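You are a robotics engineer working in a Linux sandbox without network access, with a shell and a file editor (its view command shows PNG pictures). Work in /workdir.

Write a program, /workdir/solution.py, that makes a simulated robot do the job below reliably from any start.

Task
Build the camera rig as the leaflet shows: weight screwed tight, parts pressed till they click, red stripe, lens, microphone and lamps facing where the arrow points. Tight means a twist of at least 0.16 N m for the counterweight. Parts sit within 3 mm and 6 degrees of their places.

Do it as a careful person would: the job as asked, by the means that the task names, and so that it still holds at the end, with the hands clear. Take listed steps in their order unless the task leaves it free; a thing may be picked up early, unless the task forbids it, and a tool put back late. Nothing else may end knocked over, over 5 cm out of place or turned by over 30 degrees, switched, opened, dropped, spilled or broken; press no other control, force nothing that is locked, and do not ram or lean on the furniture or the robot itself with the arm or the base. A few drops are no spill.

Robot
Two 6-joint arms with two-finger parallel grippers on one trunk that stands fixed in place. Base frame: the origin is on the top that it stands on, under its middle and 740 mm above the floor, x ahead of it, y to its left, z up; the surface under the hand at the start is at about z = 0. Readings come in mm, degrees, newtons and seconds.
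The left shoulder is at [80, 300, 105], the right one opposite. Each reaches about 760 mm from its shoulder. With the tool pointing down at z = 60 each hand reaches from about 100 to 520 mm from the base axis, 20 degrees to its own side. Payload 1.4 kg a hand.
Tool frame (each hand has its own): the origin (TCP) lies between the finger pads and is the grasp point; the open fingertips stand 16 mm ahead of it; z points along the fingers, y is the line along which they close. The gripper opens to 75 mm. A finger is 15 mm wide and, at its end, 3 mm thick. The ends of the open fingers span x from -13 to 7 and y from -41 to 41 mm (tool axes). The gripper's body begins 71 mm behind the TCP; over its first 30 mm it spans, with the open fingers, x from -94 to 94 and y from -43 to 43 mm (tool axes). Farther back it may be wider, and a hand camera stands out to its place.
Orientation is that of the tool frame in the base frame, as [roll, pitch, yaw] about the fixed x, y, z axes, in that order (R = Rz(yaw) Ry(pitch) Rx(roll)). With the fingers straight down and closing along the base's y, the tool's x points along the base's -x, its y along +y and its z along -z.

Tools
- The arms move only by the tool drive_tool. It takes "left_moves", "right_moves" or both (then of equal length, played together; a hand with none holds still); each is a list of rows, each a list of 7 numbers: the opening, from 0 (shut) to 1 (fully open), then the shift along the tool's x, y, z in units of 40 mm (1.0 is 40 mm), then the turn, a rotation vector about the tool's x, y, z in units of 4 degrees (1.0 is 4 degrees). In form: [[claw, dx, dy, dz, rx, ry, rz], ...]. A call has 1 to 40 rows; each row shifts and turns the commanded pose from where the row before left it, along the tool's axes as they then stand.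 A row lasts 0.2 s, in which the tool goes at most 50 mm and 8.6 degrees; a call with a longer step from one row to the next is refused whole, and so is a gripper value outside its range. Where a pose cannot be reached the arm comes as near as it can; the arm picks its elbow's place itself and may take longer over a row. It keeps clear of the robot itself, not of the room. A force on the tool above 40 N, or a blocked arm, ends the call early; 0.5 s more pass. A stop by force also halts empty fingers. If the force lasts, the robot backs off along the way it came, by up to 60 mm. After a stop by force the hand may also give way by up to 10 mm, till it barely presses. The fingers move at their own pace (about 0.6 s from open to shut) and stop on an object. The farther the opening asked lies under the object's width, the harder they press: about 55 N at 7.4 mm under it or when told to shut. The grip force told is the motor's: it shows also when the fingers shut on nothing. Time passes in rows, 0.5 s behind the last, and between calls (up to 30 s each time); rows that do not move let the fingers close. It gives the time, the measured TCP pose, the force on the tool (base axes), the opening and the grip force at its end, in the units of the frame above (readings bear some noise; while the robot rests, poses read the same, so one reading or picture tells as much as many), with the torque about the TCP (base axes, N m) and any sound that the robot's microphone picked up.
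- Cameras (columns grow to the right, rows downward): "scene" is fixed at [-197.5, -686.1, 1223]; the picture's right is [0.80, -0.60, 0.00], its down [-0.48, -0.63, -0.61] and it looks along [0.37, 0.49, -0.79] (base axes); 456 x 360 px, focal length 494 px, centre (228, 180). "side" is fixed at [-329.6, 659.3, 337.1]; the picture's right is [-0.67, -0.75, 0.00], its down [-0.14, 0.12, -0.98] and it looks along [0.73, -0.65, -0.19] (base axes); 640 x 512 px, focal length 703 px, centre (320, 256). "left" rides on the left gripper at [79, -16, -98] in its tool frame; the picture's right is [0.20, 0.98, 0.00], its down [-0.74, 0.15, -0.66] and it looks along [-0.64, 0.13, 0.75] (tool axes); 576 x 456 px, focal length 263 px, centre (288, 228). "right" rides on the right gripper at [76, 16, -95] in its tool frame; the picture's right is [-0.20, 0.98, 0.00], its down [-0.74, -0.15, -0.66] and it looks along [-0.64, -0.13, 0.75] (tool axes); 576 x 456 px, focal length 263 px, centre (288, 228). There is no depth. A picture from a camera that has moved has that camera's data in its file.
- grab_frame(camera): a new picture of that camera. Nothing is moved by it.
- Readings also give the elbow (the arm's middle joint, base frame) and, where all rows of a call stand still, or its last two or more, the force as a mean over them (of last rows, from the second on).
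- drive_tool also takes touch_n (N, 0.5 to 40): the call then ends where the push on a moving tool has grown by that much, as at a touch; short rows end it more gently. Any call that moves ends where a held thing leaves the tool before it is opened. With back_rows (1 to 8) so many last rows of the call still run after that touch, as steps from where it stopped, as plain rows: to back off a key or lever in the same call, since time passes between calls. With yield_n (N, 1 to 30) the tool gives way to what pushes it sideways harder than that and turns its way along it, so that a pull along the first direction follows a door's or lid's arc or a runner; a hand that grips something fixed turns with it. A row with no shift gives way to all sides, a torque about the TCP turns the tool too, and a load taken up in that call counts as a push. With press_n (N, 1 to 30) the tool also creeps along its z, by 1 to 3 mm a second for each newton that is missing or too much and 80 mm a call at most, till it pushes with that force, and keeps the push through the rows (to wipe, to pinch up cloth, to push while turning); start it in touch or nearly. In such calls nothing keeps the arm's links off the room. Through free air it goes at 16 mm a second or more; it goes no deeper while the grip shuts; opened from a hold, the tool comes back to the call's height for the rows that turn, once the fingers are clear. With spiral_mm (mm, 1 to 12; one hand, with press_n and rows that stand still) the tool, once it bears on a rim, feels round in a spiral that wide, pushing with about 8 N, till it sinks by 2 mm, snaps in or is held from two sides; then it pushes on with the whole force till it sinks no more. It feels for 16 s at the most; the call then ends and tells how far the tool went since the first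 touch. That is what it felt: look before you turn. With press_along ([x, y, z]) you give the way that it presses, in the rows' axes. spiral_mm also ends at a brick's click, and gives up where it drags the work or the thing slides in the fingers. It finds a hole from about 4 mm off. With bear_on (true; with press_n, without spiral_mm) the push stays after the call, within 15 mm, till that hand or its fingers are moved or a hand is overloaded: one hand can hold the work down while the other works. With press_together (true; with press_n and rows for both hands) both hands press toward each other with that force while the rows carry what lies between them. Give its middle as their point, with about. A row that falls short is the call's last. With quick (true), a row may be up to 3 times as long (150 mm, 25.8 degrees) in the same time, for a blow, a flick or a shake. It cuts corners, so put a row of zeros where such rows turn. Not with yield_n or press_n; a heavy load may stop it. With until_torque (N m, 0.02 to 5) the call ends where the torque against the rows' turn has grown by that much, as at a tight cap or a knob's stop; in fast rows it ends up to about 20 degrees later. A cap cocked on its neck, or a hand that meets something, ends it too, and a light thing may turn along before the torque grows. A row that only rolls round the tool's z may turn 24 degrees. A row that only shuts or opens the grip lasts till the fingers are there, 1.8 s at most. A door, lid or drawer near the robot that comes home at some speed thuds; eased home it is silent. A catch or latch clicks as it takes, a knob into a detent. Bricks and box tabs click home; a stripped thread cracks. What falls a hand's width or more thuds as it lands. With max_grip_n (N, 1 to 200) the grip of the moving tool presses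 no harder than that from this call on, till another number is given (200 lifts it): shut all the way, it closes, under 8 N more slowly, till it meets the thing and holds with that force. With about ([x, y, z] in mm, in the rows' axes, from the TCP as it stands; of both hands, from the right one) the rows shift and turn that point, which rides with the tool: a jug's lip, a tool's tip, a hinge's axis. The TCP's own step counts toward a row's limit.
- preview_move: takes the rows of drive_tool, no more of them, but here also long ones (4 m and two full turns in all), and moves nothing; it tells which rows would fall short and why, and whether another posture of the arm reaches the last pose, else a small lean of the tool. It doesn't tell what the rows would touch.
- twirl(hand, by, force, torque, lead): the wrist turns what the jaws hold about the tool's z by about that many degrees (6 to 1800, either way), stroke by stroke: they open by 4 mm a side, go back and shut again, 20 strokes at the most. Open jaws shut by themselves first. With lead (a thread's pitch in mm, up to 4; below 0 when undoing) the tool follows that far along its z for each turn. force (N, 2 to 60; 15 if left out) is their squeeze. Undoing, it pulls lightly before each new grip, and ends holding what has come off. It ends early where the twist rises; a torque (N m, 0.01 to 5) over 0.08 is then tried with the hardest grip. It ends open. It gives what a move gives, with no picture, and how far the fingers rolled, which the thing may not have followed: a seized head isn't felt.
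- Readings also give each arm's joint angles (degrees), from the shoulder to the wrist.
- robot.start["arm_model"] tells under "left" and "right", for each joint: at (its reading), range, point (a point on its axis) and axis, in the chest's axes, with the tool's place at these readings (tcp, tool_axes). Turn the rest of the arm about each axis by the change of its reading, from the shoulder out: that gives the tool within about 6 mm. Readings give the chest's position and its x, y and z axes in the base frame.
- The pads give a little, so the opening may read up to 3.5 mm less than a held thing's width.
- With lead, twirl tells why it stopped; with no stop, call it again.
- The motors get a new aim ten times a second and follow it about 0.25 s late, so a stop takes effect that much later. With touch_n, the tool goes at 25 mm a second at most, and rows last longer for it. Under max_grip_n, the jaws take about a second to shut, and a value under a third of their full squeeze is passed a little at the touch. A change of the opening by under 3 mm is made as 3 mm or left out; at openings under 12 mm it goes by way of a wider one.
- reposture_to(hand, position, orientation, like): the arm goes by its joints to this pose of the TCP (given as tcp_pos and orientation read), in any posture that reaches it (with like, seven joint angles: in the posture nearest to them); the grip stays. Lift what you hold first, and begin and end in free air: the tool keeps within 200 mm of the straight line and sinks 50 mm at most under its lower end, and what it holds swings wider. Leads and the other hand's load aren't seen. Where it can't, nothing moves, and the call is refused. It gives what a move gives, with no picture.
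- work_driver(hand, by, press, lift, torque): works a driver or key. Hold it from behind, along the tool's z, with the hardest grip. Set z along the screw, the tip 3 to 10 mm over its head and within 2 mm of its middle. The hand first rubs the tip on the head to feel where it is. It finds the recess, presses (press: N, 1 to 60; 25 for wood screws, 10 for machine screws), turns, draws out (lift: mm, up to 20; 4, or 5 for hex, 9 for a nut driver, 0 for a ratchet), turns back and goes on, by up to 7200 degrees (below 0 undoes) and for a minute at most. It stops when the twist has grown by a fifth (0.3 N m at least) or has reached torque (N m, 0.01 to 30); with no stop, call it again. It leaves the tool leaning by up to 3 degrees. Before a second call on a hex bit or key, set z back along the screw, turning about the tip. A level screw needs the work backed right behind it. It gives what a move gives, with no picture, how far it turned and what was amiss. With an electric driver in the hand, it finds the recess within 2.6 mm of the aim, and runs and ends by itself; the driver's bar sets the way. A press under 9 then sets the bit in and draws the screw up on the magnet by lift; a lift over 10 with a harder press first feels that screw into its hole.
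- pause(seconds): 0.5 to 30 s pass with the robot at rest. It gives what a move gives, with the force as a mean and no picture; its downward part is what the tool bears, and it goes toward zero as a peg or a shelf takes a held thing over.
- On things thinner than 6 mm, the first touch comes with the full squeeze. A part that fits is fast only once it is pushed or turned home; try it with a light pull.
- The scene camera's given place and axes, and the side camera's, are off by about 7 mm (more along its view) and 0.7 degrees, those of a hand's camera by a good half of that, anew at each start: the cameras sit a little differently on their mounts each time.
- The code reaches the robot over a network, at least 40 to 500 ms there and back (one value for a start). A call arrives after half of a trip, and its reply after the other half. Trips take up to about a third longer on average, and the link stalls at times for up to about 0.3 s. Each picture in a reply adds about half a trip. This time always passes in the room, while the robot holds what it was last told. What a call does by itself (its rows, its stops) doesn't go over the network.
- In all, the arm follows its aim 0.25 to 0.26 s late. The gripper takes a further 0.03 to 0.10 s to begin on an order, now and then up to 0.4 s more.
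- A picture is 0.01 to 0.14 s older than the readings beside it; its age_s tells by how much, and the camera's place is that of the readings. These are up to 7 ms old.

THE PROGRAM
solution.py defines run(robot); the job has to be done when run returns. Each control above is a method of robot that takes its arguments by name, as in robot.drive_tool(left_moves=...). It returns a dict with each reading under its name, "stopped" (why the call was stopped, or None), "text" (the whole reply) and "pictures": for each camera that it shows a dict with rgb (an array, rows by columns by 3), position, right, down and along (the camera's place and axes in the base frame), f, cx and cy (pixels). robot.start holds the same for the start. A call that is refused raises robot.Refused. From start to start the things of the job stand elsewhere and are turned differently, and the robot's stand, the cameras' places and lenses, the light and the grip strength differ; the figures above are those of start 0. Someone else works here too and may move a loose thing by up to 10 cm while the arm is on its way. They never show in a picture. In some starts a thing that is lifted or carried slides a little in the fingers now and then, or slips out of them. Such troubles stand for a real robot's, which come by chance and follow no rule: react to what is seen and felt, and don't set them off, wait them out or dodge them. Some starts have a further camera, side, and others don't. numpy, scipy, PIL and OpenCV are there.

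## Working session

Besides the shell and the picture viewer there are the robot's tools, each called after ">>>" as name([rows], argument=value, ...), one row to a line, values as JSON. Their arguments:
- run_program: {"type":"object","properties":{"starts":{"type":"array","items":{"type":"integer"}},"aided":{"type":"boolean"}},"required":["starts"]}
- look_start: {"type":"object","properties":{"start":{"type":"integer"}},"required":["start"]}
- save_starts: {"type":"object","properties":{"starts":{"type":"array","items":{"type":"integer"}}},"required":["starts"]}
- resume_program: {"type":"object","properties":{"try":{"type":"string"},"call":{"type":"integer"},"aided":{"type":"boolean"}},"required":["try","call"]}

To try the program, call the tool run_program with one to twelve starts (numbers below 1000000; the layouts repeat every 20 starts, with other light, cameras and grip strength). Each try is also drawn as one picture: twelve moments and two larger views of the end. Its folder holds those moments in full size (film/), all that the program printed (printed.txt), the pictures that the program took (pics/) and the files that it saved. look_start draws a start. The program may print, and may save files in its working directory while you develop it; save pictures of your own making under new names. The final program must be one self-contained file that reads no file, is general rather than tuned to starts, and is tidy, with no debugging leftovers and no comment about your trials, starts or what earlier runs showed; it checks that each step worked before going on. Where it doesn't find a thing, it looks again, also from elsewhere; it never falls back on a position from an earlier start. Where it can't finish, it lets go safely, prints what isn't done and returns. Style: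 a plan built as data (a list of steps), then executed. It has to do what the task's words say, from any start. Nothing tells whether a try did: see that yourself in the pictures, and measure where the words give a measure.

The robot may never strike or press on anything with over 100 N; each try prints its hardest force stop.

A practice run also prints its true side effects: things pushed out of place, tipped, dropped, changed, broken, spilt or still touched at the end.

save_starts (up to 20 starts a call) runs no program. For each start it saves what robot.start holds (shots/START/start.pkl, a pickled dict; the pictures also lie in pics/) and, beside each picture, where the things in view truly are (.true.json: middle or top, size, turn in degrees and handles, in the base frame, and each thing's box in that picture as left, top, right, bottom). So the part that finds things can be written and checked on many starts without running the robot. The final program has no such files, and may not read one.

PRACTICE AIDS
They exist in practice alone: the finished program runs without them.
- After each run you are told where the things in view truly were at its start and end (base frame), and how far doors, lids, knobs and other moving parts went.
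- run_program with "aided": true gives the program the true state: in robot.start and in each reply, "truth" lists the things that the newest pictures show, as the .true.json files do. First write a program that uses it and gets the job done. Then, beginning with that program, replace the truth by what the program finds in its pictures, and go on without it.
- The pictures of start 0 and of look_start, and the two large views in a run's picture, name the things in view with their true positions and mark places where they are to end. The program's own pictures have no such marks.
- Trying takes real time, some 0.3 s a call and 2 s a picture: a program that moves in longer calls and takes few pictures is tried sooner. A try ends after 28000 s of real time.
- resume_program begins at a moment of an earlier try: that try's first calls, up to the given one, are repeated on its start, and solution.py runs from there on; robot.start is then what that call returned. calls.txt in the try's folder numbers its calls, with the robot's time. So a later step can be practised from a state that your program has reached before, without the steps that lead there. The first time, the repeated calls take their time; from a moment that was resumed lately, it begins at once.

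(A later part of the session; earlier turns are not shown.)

```bash
cd /workdir && cat src/a_geometry.py src/b_shapes.py src/c_parts.py
```

```text
import copy
import itertools

import cv2
import numpy as np
from scipy import ndimage
from scipy.spatial.transform import Rotation

# ---------------------------------------------------------------- geometry

EX, EY, EZ = np.eye(3)


def unit(v):
    v = np.asarray(v, float)
    return v / np.maximum(np.linalg.norm(v, axis=-1, keepdims=True), 1e-12)


def norm(v):
    return float(np.linalg.norm(v))


def cross(a, b):
    a, b = np.asarray(a), np.asarray(b)
    return np.stack([a[..., 1] * b[..., 2] - a[..., 2] * b[..., 1],
                     a[..., 2] * b[..., 0] - a[..., 0] * b[..., 2],
                     a[..., 0] * b[..., 1] - a[..., 1] * b[..., 0]], -1)


def exp_rot(w):
    """Rotation matrix of a rotation vector (radians)."""
    return cv2.Rodrigues(np.asarray(w, float))[0]


def log_rot(R):
    """Rotation vector (radians) of a rotation matrix."""
    return Rotation.from_matrix(R).as_rotvec()


def rot(axis, degrees):
    return exp_rot(unit(axis) * np.radians(degrees))


def angle_between(a, b):
    return float(np.degrees(np.arccos(np.clip(unit(a) @ unit(b), -1, 1))))


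def turn_between(a, b):
    """The least rotation that takes direction a to direction b."""
    axis = cross(unit(a), unit(b))
    return rot(axis, angle_between(a, b)) if norm(axis) > 1e-9 else np.eye(3)


def pose(p=(0, 0, 0), R=None):
    T = np.eye(4)
    T[:3, 3] = p
    if R is not None:
        T[:3, :3] = R
    return T


def inv(T):
    return pose(-T[:3, :3].T @ T[:3, 3], T[:3, :3].T)


def apply(T, points):
    return np.asarray(points, float) @ T[:3, :3].T + T[:3, 3]


def shifted(T, by):
    return pose(T[:3, 3] + by, T[:3, :3])


def turned(T, R, about):
    """The pose T after the rotation R about a point, both in the outer frame."""
    return pose(about + R @ (T[:3, 3] - about), R @ T[:3, :3])


def nudged(T, step):
    """The pose T after a small shift and turn (6 numbers) in its own axes."""
    return T @ pose(step[:3], exp_rot(step[3:]))


def difference(A, B):
    """The step that nudges pose A to pose B."""
    D = inv(A) @ B
    return np.r_[D[:3, 3], log_rot(D[:3, :3])]


def gap(A, B):
    """Distance (mm) and angle (degrees) between two poses."""
    d = difference(A, B)
    return norm(d[:3]), float(np.degrees(norm(d[3:])))


def between(A, B, share):
    return nudged(A, difference(A, B) * share)


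def adjoint(T):
    """Maps a step in the axes of T to the same step in the outer frame."""
    R, (x, y, z) = T[:3, :3], T[:3, 3]
    A = np.zeros((6, 6))
    A[:3, :3] = A[3:, 3:] = R
    A[:3, 3:] = np.array([[0, -z, y], [z, 0, -x], [-y, x, 0]]) @ R
    return A


def spread(mm, degrees):
    """Six standard deviations of a pose, from those of its place and of its turn."""
    return np.r_[np.broadcast_to(mm, 3), np.radians(np.broadcast_to(degrees, 3))]


def freedom(T, frame, deviations):
    """The covariance of a step of the pose T, from deviations along and about the axes of another frame."""
    A = adjoint(inv(T) @ frame)
    return A @ np.diag(np.square(deviations)) @ A.T


def carried(T, balls):
    """Balls (x, y, z, radius) as they lie at each of the poses T."""
    moved = np.empty(T.shape[:-2] + balls.shape, np.float32)
    moved[..., :3] = balls[:, :3] @ np.swapaxes(T[..., :3, :3], -1, -2) + T[..., None, :3, 3]
    moved[..., 3] = balls[:, 3]
    return moved


def apart(first, second):
    """The least gap between two sets of balls, or between each pair of many."""
    a, b = np.float32(first), np.float32(second)
    squares = ((a[..., :3] ** 2).sum(-1)[..., None] + (b[..., :3] ** 2).sum(-1)[..., None, :]
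               - 2 * a[..., :3] @ np.swapaxes(b[..., :3], -1, -2))
    return (np.sqrt(np.maximum(squares, 0)) - a[..., 3:] - b[..., None, :, 3]).min((-1, -2))


# ---------------------------------------------------------------- shapes

COLOURS = {
    'other': (170, 145, 110), 'white': (205, 200, 192), 'black': (45, 45, 45),
    'steel': (165, 162, 158), 'blue': (25, 60, 115), 'red': (175, 40, 32),
    'orange': (180, 112, 48), 'brown': (125, 85, 48), 'foam': (88, 88, 88),
    'panel': (150, 140, 118), 'mirror': (55, 55, 55), 'hand': (45, 45, 45),
    'plastic': (170, 168, 168), 'cloth': (100, 80, 80), 'print': (205, 200, 192),
}
STUFF = {name: i for i, name in enumerate(COLOURS)}
PALETTE = np.array(list(COLOURS.values()), np.float32)
TELLING = [STUFF[name] for name in ('black', 'white', 'blue', 'foam', 'orange', 'print', 'cloth')]
DIRECTIONS = np.array([(np.sqrt(1 - z * z) * np.cos(2.4 * k), np.sqrt(1 - z * z) * np.sin(2.4 * k), z)
                       for k, z in enumerate(np.linspace(-0.997, 0.997, 300))])


class Solid:
    """A convex solid through rings of corners, swollen by a rounding radius."""

    def __init__(self, rings, stuff, rounding=0.0):
        self.corners = np.concatenate(rings).astype(float)
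        self.stuff, self.rounding = STUFF[stuff], rounding
        n, m = len(rings[0]), len(rings)
        faces = [list(range(n)), list(range((m - 1) * n, m * n))]
        faces += [[k * n + i, k * n + (i + 1) % n, (k + 1) * n + (i + 1) % n, (k + 1) * n + i]
                  for k in range(m - 1) for i in range(n)]
        middle, planes, sides = self.corners.mean(0), [], {}
        for f, face in enumerate(faces):
            ring = self.corners[face]
            normal = unit(cross(ring, np.roll(ring, -1, 0)).sum(0))
            normal *= np.sign(normal @ (ring.mean(0) - middle))
            planes.append([*normal, (ring @ normal).max() + rounding])
            for a, b in zip(face, np.roll(face, -1)):
                sides.setdefault((min(a, b), max(a, b)), []).append(f)
        self.faces, self.planes = faces, np.array(planes)
        self.edges = np.array([[*ends, *pair] for ends, pair in sides.items()])

    def moved(self, T):
        solid, normals = copy.copy(self), self.planes[:, :3] @ T[:3, :3].T
        solid.corners, solid.planes = apply(T, self.corners), np.c_[normals, self.planes[:, 3] + normals @ T[:3, 3]]
        return solid

    def swollen(self, face, normal):
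        """The corners of a face, moved out to the rounded surface."""
        ring = self.corners[face]
        return ring + self.rounding * (normal + 0.7 * np.sign(np.round(ring - ring.mean(0), 6)))


def box(x, y, z, stuff, rounding=0.0):
    """A box between the given limits; a single number is a width about zero."""
    (x0, x1), (y0, y1), (z0, z1) = [
        np.add((-s / 2, s / 2) if np.isscalar(s) else s, (rounding, -rounding)) for s in (x, y, z)]
    return Solid([[(x0, y0, h), (x1, y0, h), (x1, y1, h), (x0, y1, h)] for h in (z0, z1)],
                 stuff, rounding)


def lathe(profile, stuff, at=(0, 0), axis='z', sides=24):
    """A round solid about z or y from (place along the axis, radius) pairs."""
    t = np.arange(sides) * 2 * np.pi / sides
    grow = 1 / np.cos(np.pi / sides) ** 0.67
    rings = [np.c_[at[0] + grow * r * np.cos(t), at[1] + grow * r * np.sin(t), np.full(sides, s)]
             for s, r in profile]
    return Solid([r[:, [0, 2, 1]] if axis == 'y' else r for r in rings], stuff)


def peg(x, y, z, width, depth, chamfer=1.5):
    """A steel peg between two heights: its sides mirror the dark ground, its cap is bright."""
    rings = [[(x + sx * (width / 2 - c), y + sy * (depth / 2 - c), z[1] - chamfer + c)
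              for sx, sy in ((-1, -1), (1, -1), (1, 1), (-1, 1))] for c in (0, chamfer)]
    return [box((x - width / 2, x + width / 2), (y - depth / 2, y + depth / 2),
                (z[0], z[1] - chamfer), 'mirror'), Solid(rings, 'steel')]


class Shape:
    """A rigid set of solids, with sample points along their edges."""

    def __init__(self, solids, spacing=3.0):
        self.solids = solids
        self.planes = np.concatenate([s.planes for s in solids])
        self.first = np.cumsum([0] + [len(s.planes) for s in solids[:-1]])
        self.stuff = np.array([s.stuff for s in solids])
        self.corners = np.concatenate([s.corners for s in solids])
        self.lows = np.array([s.corners.min(0) - s.rounding for s in solids])
        self.highs = np.array([s.corners.max(0) + s.rounding for s in solids])
        self.low, self.high = self.lows.min(0), self.highs.max(0)
        self.middle, self.radius = (self.low + self.high) / 2, norm(self.high - self.low) / 2
        rows, offset = [], 0
        for k, s in enumerate(solids):
            for a, b, f, g in s.edges:
                length = norm(s.corners[b] - s.corners[a])
                if length > 0.8:
                    count = max(1, int(length / spacing))
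                    rows += [(a + offset, b + offset, (i + 0.5) / count, self.first[k] + f,
                              self.first[k] + g, k, s.rounding, length / count) for i in range(count)]
            offset += len(s.corners)
        rows = np.array(rows)
        self.ends, self.share = rows[:, :2].astype(int), rows[:, 2:3]
        a, b = self.corners[self.ends.T]
        self.points, self.tangents = a + (b - a) * self.share, unit(b - a)
        self.left, self.right = self.planes[rows[:, 3:5].astype(int).T, :3]
        self.owner, self.rounding, self.length = rows[:, 5].astype(int), rows[:, 6], rows[:, 7]
        self.sharp = (self.left * self.right).sum(1) < 0.5
        self.rims = self.points + self.rounding[:, None] * unit(self.left + self.right)

    def entries(self, origin, rays):
        """How far along each ray it enters each solid (inf where it misses)."""
        slope = rays.astype(np.float32) @ self.planes[:, :3].T.astype(np.float32)
        slope[slope == 0] = 1e-9
        t = (self.planes[:, 3] - self.planes[:, :3] @ origin).astype(np.float32) / slope
        enter = np.maximum.reduceat(np.where(slope < 0, t, -np.inf), self.first, 1)
        leave = np.minimum.reduceat(np.where(slope > 0, t, np.inf), self.first, 1)
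        return np.where((enter < leave) & (enter > 0), enter, np.inf)

    def clearance(self, points):
        """A lower bound of each point's distance from the shape (negative inside)."""
        height = points @ self.planes[:, :3].T - self.planes[:, 3]
        beyond = np.maximum(self.lows - points[:, None], points[:, None] - self.highs).max(2)
        return np.maximum(np.maximum.reduceat(height, self.first, 1), beyond).min(1)


class Skin:
    """Even sample points on a shape's surface, with the area each shows to each direction.

    For each direction there is also a halo of points just outside the silhouette."""

    def __init__(self, shape, count=160):
        chance = np.random.default_rng(0)
        points, normals, stuff = [], [], []
        density = 15 * count / shape.radius ** 2 / 6
        for solid in shape.solids:
            for plane, face in zip(solid.planes, solid.faces):
                ring = solid.swollen(face, plane[:3])
                for a, b in zip(ring[1:], ring[2:]):
                    many = chance.poisson(density * norm(cross(a - ring[0], b - ring[0])) / 2)
                    points += list(chance.dirichlet((1, 1, 1), many) @ np.array([ring[0], a, b]))
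                    normals += [plane[:3]] * many
                    stuff += [solid.stuff] * many
        points, normals, stuff = np.array(points), np.array(normals), np.array(stuff)
        outer = shape.clearance(points + 0.1 * normals) > 0
        points, normals, stuff = points[outer], normals[outer], stuff[outer]
        features = np.c_[points, 0.2 * shape.radius * normals, 0.3 * shape.radius * stuff]
        features[stuff == STUFF['red'], :3] *= 2.5
        chosen, distance, nearest = [0], np.full(len(points), np.inf), np.zeros(len(points), int)
        for k in range(count):
            new = np.linalg.norm(features - features[chosen[-1]], axis=1)
            nearest[new < distance], distance = k, np.minimum(new, distance)
            chosen.append(distance.argmax())
        chosen, area = chosen[:-1], np.bincount(nearest, minlength=count) / density
        self.points = np.array([points[nearest == k].mean(0) for k in range(count)])
        self.normals, self.stuff = normals[chosen], stuff[chosen]
        self.areas = np.zeros((len(DIRECTIONS), count), np.float32)
        for row, direction in zip(self.areas, DIRECTIONS):
            eye = shape.middle + 1e4 * direction
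            open_to_view = shape.entries(eye, points[chosen] - eye).min(1) > 1 - 1e-4
            row[:] = area * np.maximum(self.normals @ direction, 0) * open_to_view
        self.halos = np.array([halo(shape, direction) for direction in DIRECTIONS], np.float32)
        self.main = np.bincount(self.stuff, self.areas.sum(0) * np.isin(self.stuff, TELLING)).argmax()


def halo(shape, direction, count=48):
    rim = np.flatnonzero((shape.left @ direction > 0) != (shape.right @ direction > 0))
    across = cross(shape.tangents[rim], direction)
    length = np.linalg.norm(across, axis=1) * shape.length[rim]
    across = unit(across * (across * (shape.left + shape.right)[rim]).sum(1)[:, None])
    offset = np.array([2, 4, 7])[np.arange(len(rim)) % 3] * np.sqrt(shape.radius / 50) + shape.rounding[rim]
    points, eye = shape.points[rim] + offset[:, None] * across, shape.middle + 1e4 * direction
    total = np.cumsum(length * np.isinf(shape.entries(eye, points - eye)).all(1))
    return points[np.searchsorted(total, (np.arange(count) + 0.5) / count * total[-1])]


# ---------------------------------------------------------------- the things on the table

BOARD_TOP = 10.0
SLOTS = ((0, -25, 4), (0, 25, 4))


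class Grip:
    """A way to pinch a part: the pads' middle, the axis they close along and the width there.

    shallow lists how far the pads may stay back. step is the angle between the tilts that are tried."""

    def __init__(self, point, axis, width, cost=0.0, shallow=(0, 4, 8), step=15):
        self.point, self.axis, self.width = np.array(point, float), axis, width
        self.cost, self.shallow, self.step = cost, shallow, step

    def opening(self, room):
        """How far to open the fingers, given the room that the narrowest opening would leave outside them."""
        return min(self.width + np.clip(room + 4, 8, 24), FULL_OPENING)

    def poses(self):
        """Tool poses in the part's frame, all round the closing axis, each with its cost."""
        for tilt, flip, back in itertools.product(np.arange(-180, 180, self.step), (1, -1), self.shallow):
            z, y = rot(self.axis, tilt) @ -EZ, flip * self.axis
            yield (pose(self.point - back * z, np.c_[cross(y, z), y, z]),
                   self.cost + 0.08 * back + 0.5 * (min(abs(tilt), 90) / 60) ** 2)


class Part:
    """A kind of thing, in its own frame: x is its width, -y its front, z = 0 its underside."""

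    def __init__(self, solids, grips=(), turns=1, guards=None):
        """turns is its symmetry about z. guards stand for a roughly known thing when keeping clear of it."""
        self.shape = Shape(solids)
        self.symmetries = np.array([pose(R=rot(EZ, 360 * k / turns)) for k in range(turns)])
        self.exact = guards is None
        self.boxes = guards or [(pose(), s.corners.min(0), s.corners.max(0), s.rounding) for s in solids]
        self.skin = Skin(self.shape)
        points = np.r_[self.skin.points, self.shape.rims[::8], self.shape.corners[::1 + len(self.shape.corners) // 60]]
        self.balls = np.pad(np.maximum(points, (-np.inf, -np.inf, 0)), ((0, 0), (0, 1)))
        grasps = [(grip, T, cost) for grip in grips for T, cost in grip.poses() if self.admits(grip, T, -T[:3, 2])]
        self.rises = np.array([self.admits(grip, T, EZ) for grip, T, _ in grasps])
        self.grips = [grip for grip, _, _ in grasps]
        self.grasps = np.array([T for _, T, _ in grasps])
        self.costs = np.array([cost for _, _, cost in grasps])

    def admits(self, grip, T, way):
        """Whether the hand can come to this grasp from a direction and shut without meeting the part elsewhere."""
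        for opening, back in ((grip.width + 5, 0), *((grip.opening(room), back) for room in (0, 20) for back in (15, 35))):
            balls = carried(shifted(T, back * way), hand_balls(opening))
            if (self.shape.clearance(balls[:, :3]) - balls[:, 3]).min() < 1.5:
                return False
        return True

    def stray(self, A, B):
        """How far any point of the part lies apart at two poses, leaving its symmetry aside."""
        points = carried(B @ self.symmetries, self.balls)[..., :3]
        return np.linalg.norm(points - apply(A, self.balls[:, :3]), axis=2).max(1).min()

    def with_grasp(self, hold, grip):
        """This part with one more grasp, listed last."""
        part = copy.copy(self)
        part.grips, part.grasps = self.grips + [grip], np.r_[self.grasps, [hold]]
        part.rises, part.costs = np.r_[self.rises, self.admits(grip, hold, EZ)], np.r_[self.costs, 0]
        return part

    def room_beside(self, hold, grip):
        """For each grasp, the gap between that hand and another one that has the part at a pose."""
        other, room = carried(hold, hand_balls(grip.opening(6))), np.full(len(self.grasps), -1.0)
        for own in dict.fromkeys(self.grips):
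            index = np.flatnonzero([own is each for each in self.grips] & (self.grasps[:, :3, 2] @ hold[:3, 2] < 0.3))
            room[index] = apart(carried(self.grasps[index], hand_balls(own.opening(6))), other)
        return np.minimum(room, 15)


def tub(length):
    walls = [box(length - 16, sorted((side * 76, side * 82)), (0, 62), 'plastic') for side in (-1, 1)]
    walls += [box(sorted((side * (length / 2 - 7), side * (length / 2 - 1))), 150, (0, 62), 'plastic') for side in (-1, 1)]
    guards = [(pose(), (-x, -y, 0), (x, y, z), 5) for x, y, z in
              ((length / 2, 70, 68), (length / 2 - 13, 83, 68), (length / 2 - 45, 60, 118))]
    return Part([*walls, box(length - 30, 140, (0, 42), 'cloth')], turns=2, guards=guards)


def leaflet():
    face = Solid([[(x, 0, 0), (x, 150, 265), (x, 153, 263), (x, 4, 0)] for x in (-210, 210)], 'print')
    return Part([face], guards=[(pose(R=rot(EX, -29.5)), (-210, 0, 0), (210, 60, 305), 8)])


def make_parts():
    arrow = [[(0, -76.6, z), (16.3, -55.5, z), (-16.3, -55.5, z)] for z in (16.8, 17.2)]
    channels = [box(sorted((side * x0, side * x1)), (-12.3, y), (40.3, 87.8), 'black')
                for side in (-1, 1) for x0, x1, y in ((31.8, 35, -3.8), (27, 31.8, -9.5))]
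    stand = [box(80, 84, (0, 4), 'brown'), box(80, (-42, -27.3), (4, 16), 'brown'),
             box(80, (27.3, 42), (4, 16), 'brown'), box(80, 45.4, (4, 16), 'brown')]
    return {
        'board': Part([box(799, 299, (0, BOARD_TOP), 'white', 2)], turns=2),
        'foot': Part([box(149.6, 179.6, (-1, 17), 'black', 3.6), *peg(0, -15, (17, 35.3), 14, 14),
                      lathe([(17, 4.3), (30, 4.3), (31, 3.3)], 'steel', (0, 62), sides=12), Solid(arrow, 'red')]),
        'weight': Part([lathe([(0, 23), (1, 24), (30, 24), (32, 22)], 'steel'),
                        lathe([(8.2, 24.2), (24, 24.2)], 'black')],
                       [Grip((0, 0, 20), EY, 48, shallow=(0, 6))], turns=24),
        'column': Part([box(25.6, 25.6, (0, 99.4), 'blue', 0.8), *peg(0, 0, (99.4, 109.7), 16, 16)],
                       [Grip((0, 0, 78), EY, 26, shallow=(0, 7))], turns=4),
        'rail': Part([box(280, 30, (-0.3, 16.1), 'black', 2.4), *peg(0, 0, (16.1, 24.5), 21.5, 15.8),
                      *peg(115, 0, (16.1, 27.8), 12, 12), *peg(-115, 0, (16.1, 27.8), 12, 12),
                      box(278.6, (-15.2, -14.8), (5.8, 10.2), 'red')],
                     [Grip((0, 0, 17), EY, 30, shallow=(1.5, 4, 7))]),
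        'camera': Part([box(100, (-20.3, 19.5), (0, 65.4), 'black', 4.5), *peg(0, -0.4, (65.4, 73.5), 12, 12),
                        lathe([(65.4, 7.8), (70.2, 7.8)], 'mirror', (35.4, 1.6), sides=16),
                        lathe([(70.2, 7.8), (71.2, 6.8)], 'steel', (35.4, 1.6), sides=16),
                        lathe([(65.4, 3.9), (68.4, 3.9)], 'red', (-36, -4.5), sides=12),
                        lathe([(-20.3, 24.7), (-58, 24.7)], 'black', (8.2, 34.4), 'y'),
                        lathe([(-54, 25), (-51.4, 25)], 'red', (8.2, 34.4), 'y')],
                       [Grip((-33, 0, 50), EY, 40, shallow=(0, 8)), Grip((8.2, -38, 38), EX, 50, 0.5, shallow=(0,))]),
        'microphone': Part([box(21.4, 29, (0, 19), 'red', 1),
                            lathe([(-44.3, 10.7), (-37.4, 14.8), (-3.3, 14.8)], 'foam', (0, 29.8), 'y', 16),
                            lathe([(-3.3, 10.4), (31.4, 10.4)], 'black', (0, 29.8), 'y', 16)],
                           [Grip((0, -12, 30), EX, 30, shallow=(0, 6)), Grip((0, 10, 26), EX, 21, shallow=(0, 6))]),
        'lamp': Part([box(27.5, 27.5, (0, 40.3), 'black', 1.5), box(69.8, (-3.8, 11.9), (40.3, 96), 'black', 1.8),
                      box(58.6, (-4.2, -3.8), (44.3, 91.8), 'panel'), *channels,
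                      box(70, (-12.3, -3.8), (40.3, 43.8), 'black')],
                     [Grip((0, 4, 84), EY, 16, shallow=(0, 6)), Grip((0, 0, 20), EX, 27.5, 0.3, shallow=(0, 6)),
                      Grip((0, 0, 20), EY, 27.5, 0.3, shallow=(0, 6)), Grip((0, 2, 72), EX, 70, 1.5, shallow=(0, 8))]),
        'filter': Part([box(62, 4, (0, 54.4), 'orange'), box(23.4, 4, (54.4, 69.8), 'orange')],
                       [Grip((0, 0, 67), EY, 4, shallow=(0, 4), step=7.5), Grip((0, 0, 68), EX, 23.4, shallow=(4, 8), step=7.5),
                        Grip((24, 0, 40), EY, 4, shallow=(0,), step=7.5), Grip((0, 0, 6), EY, 4, shallow=(0,)),
                        Grip((0, 0, 42), EX, 62, 0.5, shallow=(4,), step=7.5)], turns=2),
        'stand': Part(stand, turns=2),
        'leaflet': leaflet(), 'long tub': tub(280), 'short tub': tub(220),
    }
```

```bash
cd /workdir && cat src/e_arm.py src/h_planning.py src/i_motion.py
```

```text
# ---------------------------------------------------------------- the arms

JOINT_PLACES = np.array([(0, 0, 0), (20, 0, 0), (0, 0, 264.1), (0, 0, 252.2), (0, 0, 74.0), (0, 0, 0)])
JOINT_AXES = (2, 1, 1, 1, 0, 2)
JOINT_RANGES = np.array([(-110, 110), (-60, 116), (18, 159), (-72, 100), (-80, 80), (-116, 116)], float)
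JOINT_STIFFNESS = np.array([300, 380, 330, 29, 20, 12], float)
WRIST_TO_TCP = np.array([44.0, 0, 166.3])
LINK_MASSES = ((1, 1.4, (0, 0, 132)), (2, 1.0, (0, 0, 126)), (3, 0.45, (-40, 0, 74)),
               (4, 0.4, (0, 0, 35)), (5, 0.7, (9, 0, 86)))
FULL_OPENING = 75.0
# A finger's cross-sections: z, lowest x, highest x, thickness.
FINGER = np.array([(15.5, -4, 7.5, 3), (0, -16, 9, 6), (-20, -33, 10, 12), (-38, -47, 11, 17), (-62, -64, 11, 23)])


def link_frames(q):
    """The frames of the six links and of the tool at joint angles q, from the shoulder's base."""
    angles = np.radians(q)
    frames = np.empty(angles.shape[:-1] + (7, 4, 4))
    T = np.eye(4)
    for j, axis in enumerate(JOINT_AXES):
        step = np.tile(pose(JOINT_PLACES[j]), angles.shape[:-1] + (1, 1))
        a, b = (axis + 1) % 3, (axis + 2) % 3
        step[..., a, a] = step[..., b, b] = np.cos(angles[..., j])
        step[..., b, a] = np.sin(angles[..., j])
        step[..., a, b] = -step[..., b, a]
        frames[..., j, :, :] = T = T @ step
    frames[..., 6, :, :] = T @ pose(WRIST_TO_TCP)
    return frames


def solve_joints(T):
    """Joint angles for tool poses T. Out of reach, the elbow comes out straight."""
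    shoulder, upper, fore, link = np.linalg.norm(JOINT_PLACES[1:5], axis=1)
    wrist = T[..., :3, 3] - T[..., :3, :3] @ WRIST_TO_TCP
    heading = np.arctan2(wrist[..., 1], wrist[..., 0])
    outward = np.stack([np.cos(heading), np.sin(heading), 0 * heading], -1)
    x, z = T[..., :3, 0], T[..., :3, 2]
    pitch = np.arctan2((z * outward).sum(-1), z[..., 2]) % (2 * np.pi)
    side = np.arcsin(np.clip((z * cross(outward, EZ)).sum(-1), -1, 1))
    hinge = np.cos(pitch)[..., None] * outward - np.sin(pitch)[..., None] * EZ
    roll = np.arctan2((x * cross(z, hinge)).sum(-1), (x * hinge).sum(-1))
    r = (wrist * outward).sum(-1) - shoulder - link * np.sin(pitch)
    h = wrist[..., 2] - link * np.cos(pitch)
    elbow = np.arccos(np.clip((r * r + h * h - upper ** 2 - fore ** 2) / (2 * upper * fore), -1, 1))
    lean = np.arctan2(r, h) - np.arctan2(fore * np.sin(elbow), upper + fore * np.cos(elbow))
    return np.degrees(np.stack([heading, lean, elbow, pitch - lean - elbow, side, roll], -1))


def gravity_torques(frames):
    torques = np.zeros(frames.shape[:-3] + (6,))
    for link, mass, place in LINK_MASSES:
        middle = frames[..., link, :3, :] @ np.r_[place, 1]
        for j in range(link + 1):
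            moment = cross(middle - frames[..., j, :3, 3], -9.81e-3 * mass * EZ)
            torques[..., j] += (moment * frames[..., j, :3, JOINT_AXES[j]]).sum(-1)
    return torques


def finger_outlines(opening):
    """Corners of convex pieces that cover the fingers and their slide, in the tool's frame."""
    pieces = [box((-92, 8), max(opening + 46, 70), (-72, -61), 'hand').corners,
              box((-92, 10), 90, (-110, -72), 'hand').corners]
    for side in (-1, 1):
        rings = [[(x, side * (opening / 2 + y), z) for x in (x0, x1) for y in (0, thick)]
                 for z, x0, x1, thick in FINGER]
        pieces += [np.array(a + b) for a, b in zip(rings, rings[1:])]
    return pieces


def ball_row(start, end, radius, count):
    return np.c_[np.linspace(start, end, count), np.full(count, radius)]


def finger_balls(opening):
    """Balls (x, y, z, radius) that fill both fingers."""
    rows = []
    for z in (14, 9, 3, -4, -12, -21, -32, -44, -56):
        x0, x1, thick = [np.interp(-z, -FINGER[:, 0], column) for column in FINGER.T[1:]]
        radius = thick / 2
        for side in (-1, 1):
            y = side * (opening / 2 + radius)
            rows.append(ball_row((x0 + radius / 2, y, z), (x1 - radius / 2, y, z), radius,
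                                 int((x1 - x0) / (radius + 6)) + 2))
    return np.concatenate(rows)


WRIST_BALLS = ball_row((-44, 0, -105), (-44, 0, -180), 35, 4)


def hand_balls(opening, camera=np.array([80, 0, -97])):
    """Balls that fill the gripper with its fingers and its camera."""
    edge = max(32, opening / 2 + 10)
    return np.concatenate(
        [finger_balls(opening), WRIST_BALLS,
         ball_row((-80, 0, -95), (-80, 0, -95), 22, 1), ball_row((-10, 0, -125), camera + (5, 0, -10), 11, 6),
         ball_row(camera + (9, 0, -9), camera + (9, 0, -9), 24, 1)]
        + [ball_row((-82, y, -70), (0, y, -70), 16, 5) for y in np.linspace(-edge, edge, 5)])


LINK_BALLS = ((1, ball_row((0, 0, 110), (0, 0, 264), 46, 4)), (2, ball_row((-45, 0, 10), (0, 0, 252), 40, 7)),
              (3, ball_row((-15, 0, 0), (-58, 0, 74), 42, 3)))


def tool_reading(reply, hand):
    R = Rotation.from_euler('xyz', reply[f'{hand}_orientation'], degrees=True).as_matrix()
    return pose(reply[f'{hand}_tcp_pos'], R)


class Arm:
    """One arm: its readings, and the estimate of how its true pose differs from them."""

    # The unknowns: joint offsets, sag and play under gravity, and small steps of
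    # the base, of the camera's mount and of the tool (whatever else is left).
    OFFSET, SAG, PLAY, BASE, MOUNT, REST = (slice(6 * i, 6 * i + 6) for i in range(6))
    REST_SPREAD = spread(0.8, 0.2)
    SPREAD = np.r_[(1.5, 1.5, 1.5, 3.5, 3, 3), (0, 0.12, 0.12, 0.4, 0.4, 0.4), (0, 0.2, 0.2, 0.25, 0.25, 0.25),
                   spread(15, 0.5), spread(4, 0.5), REST_SPREAD]

    def __init__(self, name, start):
        self.name = name
        self.side = 1 if name == 'left' else -1
        joints = np.array(start['arm_model'][name]['point']) + start['chest position']
        self.given_base = pose((*joints[0, :2], joints[1, 2]))
        self.errors = np.zeros(len(self.SPREAD))
        self.slots = self.grip = None
        self.reading = tool_reading(start, name)
        self.claw = self.opening = start[f'{name}_opening']
        self.given_mount = inv(self.reading) @ View(start['pictures'][name]).T

    def correct(self, step):
        self.errors += step

    @property
    def base(self):
        return nudged(self.given_base, self.errors[self.BASE])

    @property
    def mount(self):
        return nudged(self.given_mount, self.errors[self.MOUNT])

    def deflection(self, q):
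        torques = gravity_torques(link_frames(q))
        return (self.errors[self.OFFSET] + self.errors[self.SAG] * torques
                + self.errors[self.PLAY] * np.tanh(torques / 0.08))

    def joints(self, reading=None):
        """The true joint angles at a reading of the tool's pose."""
        q = solve_joints(inv(self.given_base) @ (self.reading if reading is None else reading))
        return q + self.deflection(q)

    def place(self, reading=None):
        """The tool's true pose."""
        return nudged(self.tool_at(self.joints(reading)), self.errors[self.REST])

    def tool_at(self, q):
        return self.base @ link_frames(q)[..., 6, :, :]

    def solve(self, T):
        return solve_joints(inv(self.base) @ T)

    def eased(self, T):
        """The tool poses T, leant outwards about the TCP as far as the wrist needs to reach them."""
        T = T.copy()
        for _ in range(3):
            q = self.solve(T)
            excess = np.clip(q[..., 3] - min(self.errors[self.OFFSET][3], 0) - JOINT_RANGES[3, 1] + 4, 0, 15)
            heading = np.radians(q[..., 0])
            axis = np.stack([np.sin(heading), -np.cos(heading), 0 * heading], -1)
            lean = Rotation.from_rotvec((0.7 * np.radians(excess)[..., None] * axis).reshape(-1, 3))
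            T[..., :3, :3] = lean.as_matrix().reshape(T[..., :3, :3].shape) @ T[..., :3, :3]
        return T

    def readings_for(self, T):
        """What the tool's pose reads when it truly is at T."""
        true = self.solve(T @ inv(nudged(np.eye(4), self.errors[self.REST])))
        q = true
        for _ in range(3):
            q = true - self.deflection(q)
        return self.given_base @ link_frames(q)[..., 6, :, :]

    def margin(self, q):
        """Degrees to the nearest joint limit, both as read and as it truly is."""
        offset = self.errors[self.OFFSET]
        low, high = JOINT_RANGES[:, 0] + np.maximum(offset, 0), JOINT_RANGES[:, 1] + np.minimum(offset, 0)
        return np.minimum(q - low, high - q).min(-1)

    def jacobian(self, size):
        """The tool's step for a step of each unknown."""
        frames = link_frames(self.joints())
        back = inv(frames[6])
        turns = np.radians([adjoint(back @ frames[j])[:, 3 + axis] for j, axis in enumerate(JOINT_AXES)]).T
        torques = gravity_torques(frames)
        J = np.zeros((6, size))
        J[:, self.slots] = np.hstack([turns, turns * torques, turns * np.tanh(torques / 0.08),
                                      adjoint(back), np.zeros((6, 6)), np.eye(6)])
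        return J

    def lead(self, force, point):
        """The pose to aim at, so that the soft joints put a force (N) on a point that does not give way."""
        q = solve_joints(inv(self.given_base) @ self.reading)
        frames = self.base @ link_frames(self.joints())
        torques = [cross(point - frames[j, :3, 3], force) @ frames[j, :3, axis] / 1000 for j, axis in enumerate(JOINT_AXES)]
        return self.given_base @ link_frames(q + np.degrees(torques / JOINT_STIFFNESS))[6]

    def link_balls(self, q):
        """Balls that fill the links at joint angles q, in the base frame."""
        frames = self.base @ link_frames(q)
        return np.concatenate([carried(frames[..., link, :, :], balls) for link, balls in LINK_BALLS], -2)

    def hand_balls(self, opening):
        return hand_balls(opening, self.mount[:3, 3])

    def balls(self):
        """Balls that fill the whole arm as it stands."""
        return np.concatenate([self.link_balls(self.joints()), carried(self.place(), self.hand_balls(self.opening))])


# ---------------------------------------------------------------- planning moves

HOME = np.array([0, -15, 81, 84, 0, 0], float)
BACK_OFF = 55.0
LIFT = 25.0
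ENOUGH_ROOM = 25.0


class Setback(Exception):
    """Something went otherwise than planned, and the step is to be taken up afresh."""


class Miss(Setback):
    """A setback that has left everything where it is known to be."""


class Room:
    """What one arm has to keep clear of, as rounded boxes, above the table."""

    def __init__(self, world, arm, without=(), alone=False):
        """alone is for plans that are carried out when the other arm is out of the way."""
        self.arm, self.boxes = arm, []
        for body in world.known():
            if body not in without and body.parent is not arm:
                place = body.place()
                for T, low, high, rounding in body.part.boxes:
                    self.add(place @ T, low, high, rounding)
        self.add(pose(), (-15, -15, 0), (15, 15, 85), 40)
        self.add(pose(100 * EZ, rot(EY, -22)), (-5, -5, 0), (5, 5, 700), 25)
        for other in world.arms:
            self.add(other.base, (-20, -25, -100), (30, 25, 10), 30)
            if other is not arm and not alone:
                self.add_arm(other, other.joints())

    def add_arm(self, arm, q):
        self.add(arm.tool_at(q), (-80, -45, -190), (90, 45, 0), 25)
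        for ball in arm.link_balls(q):
            self.add(pose(), ball[:3], ball[:3], ball[3] + 10)

    def add(self, T, low, high, rounding):
        middle, half = apply(T, np.add(low, high) / 2), np.subtract(high, low) / 2
        reach = np.abs(T[:3, :3]) @ half + rounding + ENOUGH_ROOM
        self.boxes.append([np.float32(v) for v in (middle, T[:3, :3], half, rounding, reach)])

    def clearance(self, balls, table=True):
        """The least distance from each set of balls to anything, up to ENOUGH_ROOM."""
        low, high = (balls[..., :3] - balls[..., 3:]).min(1), (balls[..., :3] + balls[..., 3:]).max(1)
        least = np.minimum(low[:, 2] if table else np.full(len(balls), np.inf), ENOUGH_ROOM)
        for middle, R, half, rounding, reach in self.boxes:
            near = np.flatnonzero(((low < middle + reach) & (high > middle - reach)).all(1) & (least > -5))
            if len(near):
                out = np.abs((balls[near, :, :3] - middle).reshape(-1, 3) @ R) - half
                deepest = np.minimum(np.maximum(np.maximum(out[:, 0], out[:, 1]), out[:, 2]), 0)
                np.maximum(out, 0, out=out)
                distance = (np.sqrt(np.einsum('ij,ij->i', out, out)) + deepest).reshape(len(near), -1)
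                least[near] = np.minimum(least[near], (distance - balls[near, :, 3]).min(1) - rounding)
        return least

    def arm_clearance(self, q, balls):
        """The clearance of the links and of these balls on the tool, at each of the joint angles q."""
        return np.minimum(self.clearance(self.arm.link_balls(q)), self.clearance(carried(self.arm.tool_at(q), balls)))

    def route(self, goal, balls):
        """Joint angles to go through, so that the arm and the balls on its tool stay clear."""
        arm, start = self.arm, self.arm.joints()
        ends = self.arm_clearance(np.array([start, goal]), balls)

        def raised(q, share):
            return q + share * (HOME - q) * [0, 1, 1, 1, 1, 0]

        def above(q, height):
            higher = arm.solve(shifted(arm.tool_at(q), height * EZ))
            return higher if arm.margin(higher) > 0 else raised(q, height / 200)

        def slack(corners):
            q = np.concatenate([joint_steps(arm, a, b, 14, 5) for a, b in zip(corners, corners[1:])])
            tips = arm.tool_at(np.r_[[start, goal], q])[:, :3, 3]
            away = np.linalg.norm(tips[2:, None] - tips[:2], axis=2)
            needed = np.minimum((np.minimum(0.8 * ends, ends - 1) + 0.15 * away).min(1), ENOUGH_ROOM - 5)
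            return (self.arm_clearance(q, balls) - needed).min()

        chance = np.random.default_rng(0)
        options = [[]] + [[raised((start + goal) / 2, share)] for share in (0.3, 0.6)]
        options += [[above(start, height), above(goal, height)] for height in (50, 100)]
        options += [[raised(start, share), raised(goal, share)] for share in (0.3, 0.6, 1)]
        options += [[above(start, 70), raised(start, share), raised(goal, share), above(goal, 70)] for share in (0.7, 1)]
        options += [[raised(q, chance.uniform(0, 1.2)) + chance.normal(0, [12, 8, 8, 12, 15, 25]) for q in (start, goal)]
                    for _ in range(150)]
        best, most = None, -10
        for vias in options:
            if all(arm.margin(q) > 0 for q in vias):
                room = slack([start, *vias, goal])
                if room > most:
                    best, most = [start, *vias, goal], room
                if room >= 0:
                    break
        if best is None:
            raise Setback(f'no clear way for the {arm.name} arm')
        return best

    def ways_out(self, tools, balls, rises):
        """How an open hand best leaves the tool poses: two poses on its way, and the least room along it.

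        It backs off along its fingers or, where rises allows it, goes straight up."""
        arm, poses, rooms = self.arm, [], []
        for way, allowed in ((-tools[:, :3, 2], True), (np.broadcast_to(EZ, (len(tools), 3)), rises)):
            stages = np.array([tools, tools])
            stages[..., :3, 3] += np.array([20, BACK_OFF])[:, None, None] * way
            stages = arm.eased(stages)
            q = arm.solve(stages)
            lean = np.degrees(np.arccos(np.minimum((stages[0, :, :3, 1] * tools[:, :3, 1]).sum(1), 1)))
            room = np.where((arm.margin(q).min(0) > 0) & (lean < 12) & allowed, ENOUGH_ROOM, -np.inf)
            if rooms:
                room[rooms[0] > 12] = -np.inf
            for stage, allowance in zip(q, (2, 6)):
                live = np.flatnonzero(room > 0)
                room[live] = np.minimum(room[live], self.arm_clearance(stage[live], balls) - allowance - lean[live] / 4)
            poses.append(stages)
            rooms.append(room)
        return np.where((rooms[0] >= rooms[1])[:, None, None], *poses), np.maximum(*rooms)

    def grasp_costs(self, part, places, depth, wanted=True, skew=0):
        """For each place of a part and each grasp: the cost of taking it there, and in which of its like poses.

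        depth is how far it has to go straight up. skew is a turn of the tool that the part is left to follow."""
        arm = self.arm
        tools = places[:, None, None] @ part.symmetries[:, None] @ (part.grasps @ pose(R=rot(EX, skew)))
        costs = np.full(tools.shape[:3], np.inf)
        possible = np.broadcast_to(wanted, costs.shape) & (tools[..., 2, 2] < 0.3)
        for grip in dict.fromkeys(part.grips):
            index = np.nonzero(possible & [grip is other for other in part.grips])
            q = arm.solve(np.array([tools[index], pose((depth + 1) * EZ) @ tools[index]]))
            margin, balls = arm.margin(q).min(0), arm.hand_balls(grip.opening(0))
            room = np.where(margin > 0, ENOUGH_ROOM, 0)
            room[room > 1] = self.arm_clearance(q[0, room > 1], balls)
            if (room > 1).any():
                index, margin, q, room = tuple(i[room > 1] for i in index), margin[room > 1], q[0, room > 1], room[room > 1]
                lifted = arm.solve(arm.eased(pose((depth + LIFT) * EZ) @ tools[index]))
                room = np.min([room, self.ways_out(tools[index], balls, part.rises[index[2]])[1],
                               np.where(arm.margin(lifted) > 0, self.arm_clearance(lifted, balls) - 2, 0)], 0)
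                strain = 6 / (margin + 3) + 6 / (np.abs(room) + 2) + 8 / (q[:, 2] + 1) + abs(skew) / 6
                costs[index] = np.where(room > 1, strain, np.inf)
        return costs.min(1), costs.argmin(1)


def joint_steps(arm, start, goal, mm, degrees):
    """Joint angles from start (left out) to goal, in steps of the tool no longer than given."""
    shares = np.linspace(0, 1, 25)
    tools = arm.tool_at(start + shares[:, None] * (goal - start))
    steps = np.array([gap(a, b) for a, b in zip(tools, tools[1:])]) / (mm, degrees)
    effort = np.r_[0, np.cumsum(steps.max(1) + 1e-6)]
    marks = np.linspace(0, effort[-1], int(np.ceil(effort[-1])) + 1)[1:]
    return start + np.interp(marks, effort, shares)[:, None] * (goal - start)


# ---------------------------------------------------------------- moving the hands

PARKED = np.array([50, -15, 81, 84, 0, 0], float)
MIRROR = np.array([-1, 1, 1, 1, -1, -1])


def mirrored(arm, q):
    """Joint angles written for the left arm, for either arm."""
    return np.array(q, float) * (1 if arm.side > 0 else MIRROR)


class Hands:
    """Moves the tools to true poses, always from where they were last read."""

    def __init__(self, robot, world):
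        self.robot, self.world = robot, world

    def rows(self, arm, steps, **options):
        """Plays steps of the tool (mm and radians, in its own axes), in as many calls as it takes."""
        rows = [[float(v) for v in (arm.claw / FULL_OPENING, *(step[:3] / 40), *(np.degrees(step[3:]) / 4))]
                for step in steps]
        for k in range(0, len(rows), 40):
            reply = self.robot.drive_tool(**{f'{arm.name}_moves': rows[k:k + 40]}, **options)
            self.world.read(reply)
            self.notice_slips()
            if reply['stopped'] or 'out of reach' in reply['text']:
                break
        return reply

    def notice_slips(self):
        for body in self.world.known():
            if body.held and body.parent.claw == 0 and body.parent.opening < min(0.4 * body.parent.grip.width, 3):
                self.world.doubt(body)
                body.T = body.parent = None
                raise Setback(f'the {body.name} slipped out of the fingers')

    def drive(self, arm, poses, **options):
        aims = [arm.reading]
        for aim in arm.readings_for(np.array(poses)):
            start, count = aims[-1], int(1 + max(np.divide(gap(aims[-1], aim), (45, 8.2))))
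            aims += [between(start, aim, (k + 1) / count) for k in range(count)]
        return self.rows(arm, list(map(difference, aims, aims[1:])), **options)

    def line(self, arm, goal, mm=12.0, **options):
        start = arm.place()
        distance, angle = gap(start, goal)
        count = int(min(40, 1 + max(distance / mm, angle / 4)))
        return self.drive(arm, [between(start, goal, (k + 1) / count) for k in range(count)], **options)

    def shift(self, arm, by, mm=4.0):
        return self.line(arm, shifted(arm.place(), by), mm)

    def settle(self, arm, goal, mm=0.8, tries=5, point=(0, 0, 0)):
        """Creeps up on a pose until a point on the tool reads right; in height it may be three times as far off."""
        for attempt in range(tries):
            off = apply(goal, point) - apply(arm.place(), point)
            if norm(off * (1, 1, 0.33)) < mm and gap(arm.place(), goal)[1] < 1 + mm / 2:
                return
            self.line(arm, between(arm.place(), goal, 0.6 if attempt and norm(off) < 3 else 1), 4)

    def grip(self, arm, opening, **options):
        arm.claw = opening
        return self.rows(arm, [np.zeros(6)], **options)

    def push(self, arm, point, newtons, mm, pace=2.0, enough=lambda: False):
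        """Takes a point on the tool straight down, by mm at most, until it bears with a force or enough(); eases off.

        The force is told from how far the soft joints trail their aim."""
        start = arm.place()
        down = difference(*arm.readings_for(np.array([start, shifted(start, -EZ)])))
        give = difference(arm.reading, arm.lead(-EZ, point))

        def sinking(T):
            return (point - apply(T @ inv(start), point))[2]

        softness, sent = sinking(nudged(start, give)), np.zeros(6)
        aimed = sunk = load = 0.0
        while load < newtons and sunk < mm and not enough():
            aimed += pace
            aim = aimed * down + max(load - 2, 0) * (give - softness * down)
            if self.rows(arm, [(aim - sent) / 2] * 2)['stopped']:
                return
            sent, sunk = aim, sinking(arm.place())
            load = (aimed - sunk) / softness
        if load > 3:
            self.rows(arm, [((sunk - 0.15 * load) * down - sent) / 4] * 4)

    def feel_round(self, arm):
        """Lets the held thing feel for its hole from the rim."""
        along = [float(v) for v in arm.place()[:3, :3].T @ -EZ]
        if not self.rows(arm, np.zeros((6, 6)), press_n=8, press_along=along, spiral_mm=4)['stopped']:
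            self.shift(arm, 3 * EZ)

    def burden(self, arm):
        """Balls that fill the hand and what it holds, in the tool's frame."""
        held, balls = self.world.held_by(arm), arm.hand_balls(max(arm.opening, arm.claw))
        return np.r_[balls, carried(held.T, held.part.balls)] if held else balls

    def follow(self, arm, corners):
        """Goes through joint angles, slowing at each corner."""
        path = []
        for a, b in zip(corners, corners[1:]):
            steps = joint_steps(arm, a, b, 28, 7)
            path += [(2 * a + steps[0]) / 3, *steps[:-1], (2 * b + np.r_[[a], steps][-2]) / 3, b]
        if self.drive(arm, arm.tool_at(np.array(path)))['stopped']:
            self.grip(arm, arm.claw)
            raise Setback(f'the {arm.name} arm was stopped on its way')

    def travel(self, arm, goal):
        """Takes the arm to joint angles by a clear way."""
        for _ in range(3):
            self.follow(arm, Room(self.world, arm).route(goal, self.burden(arm)))
            distance, angle = gap(arm.place(), arm.tool_at(goal))
            if distance < 15 and angle < 4:
                return
        raise Setback(f'the {arm.name} arm did not get where it was sent')

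    def rise(self, arm):
        """Takes a low hand straight up, if there is room for that."""
        tool = arm.place()
        if tool[2, 3] < 150:
            q = arm.solve(arm.eased(np.array([shifted(tool, z * EZ) for z in np.linspace(0, 160 - tool[2, 3], 8)])))
            room = Room(self.world, arm).arm_clearance(q, self.burden(arm))
            if arm.margin(q[1:]).min() > 0 and room.min() > min(room[0] - 1, 5):
                self.drive(arm, arm.tool_at(q[1:]))

    def park(self, arm):
        if np.abs(arm.joints() - mirrored(arm, PARKED)).max() > 10:
            self.travel(arm, mirrored(arm, PARKED))

    def make_way(self, arm):
        self.park(self.world.other(arm))
```

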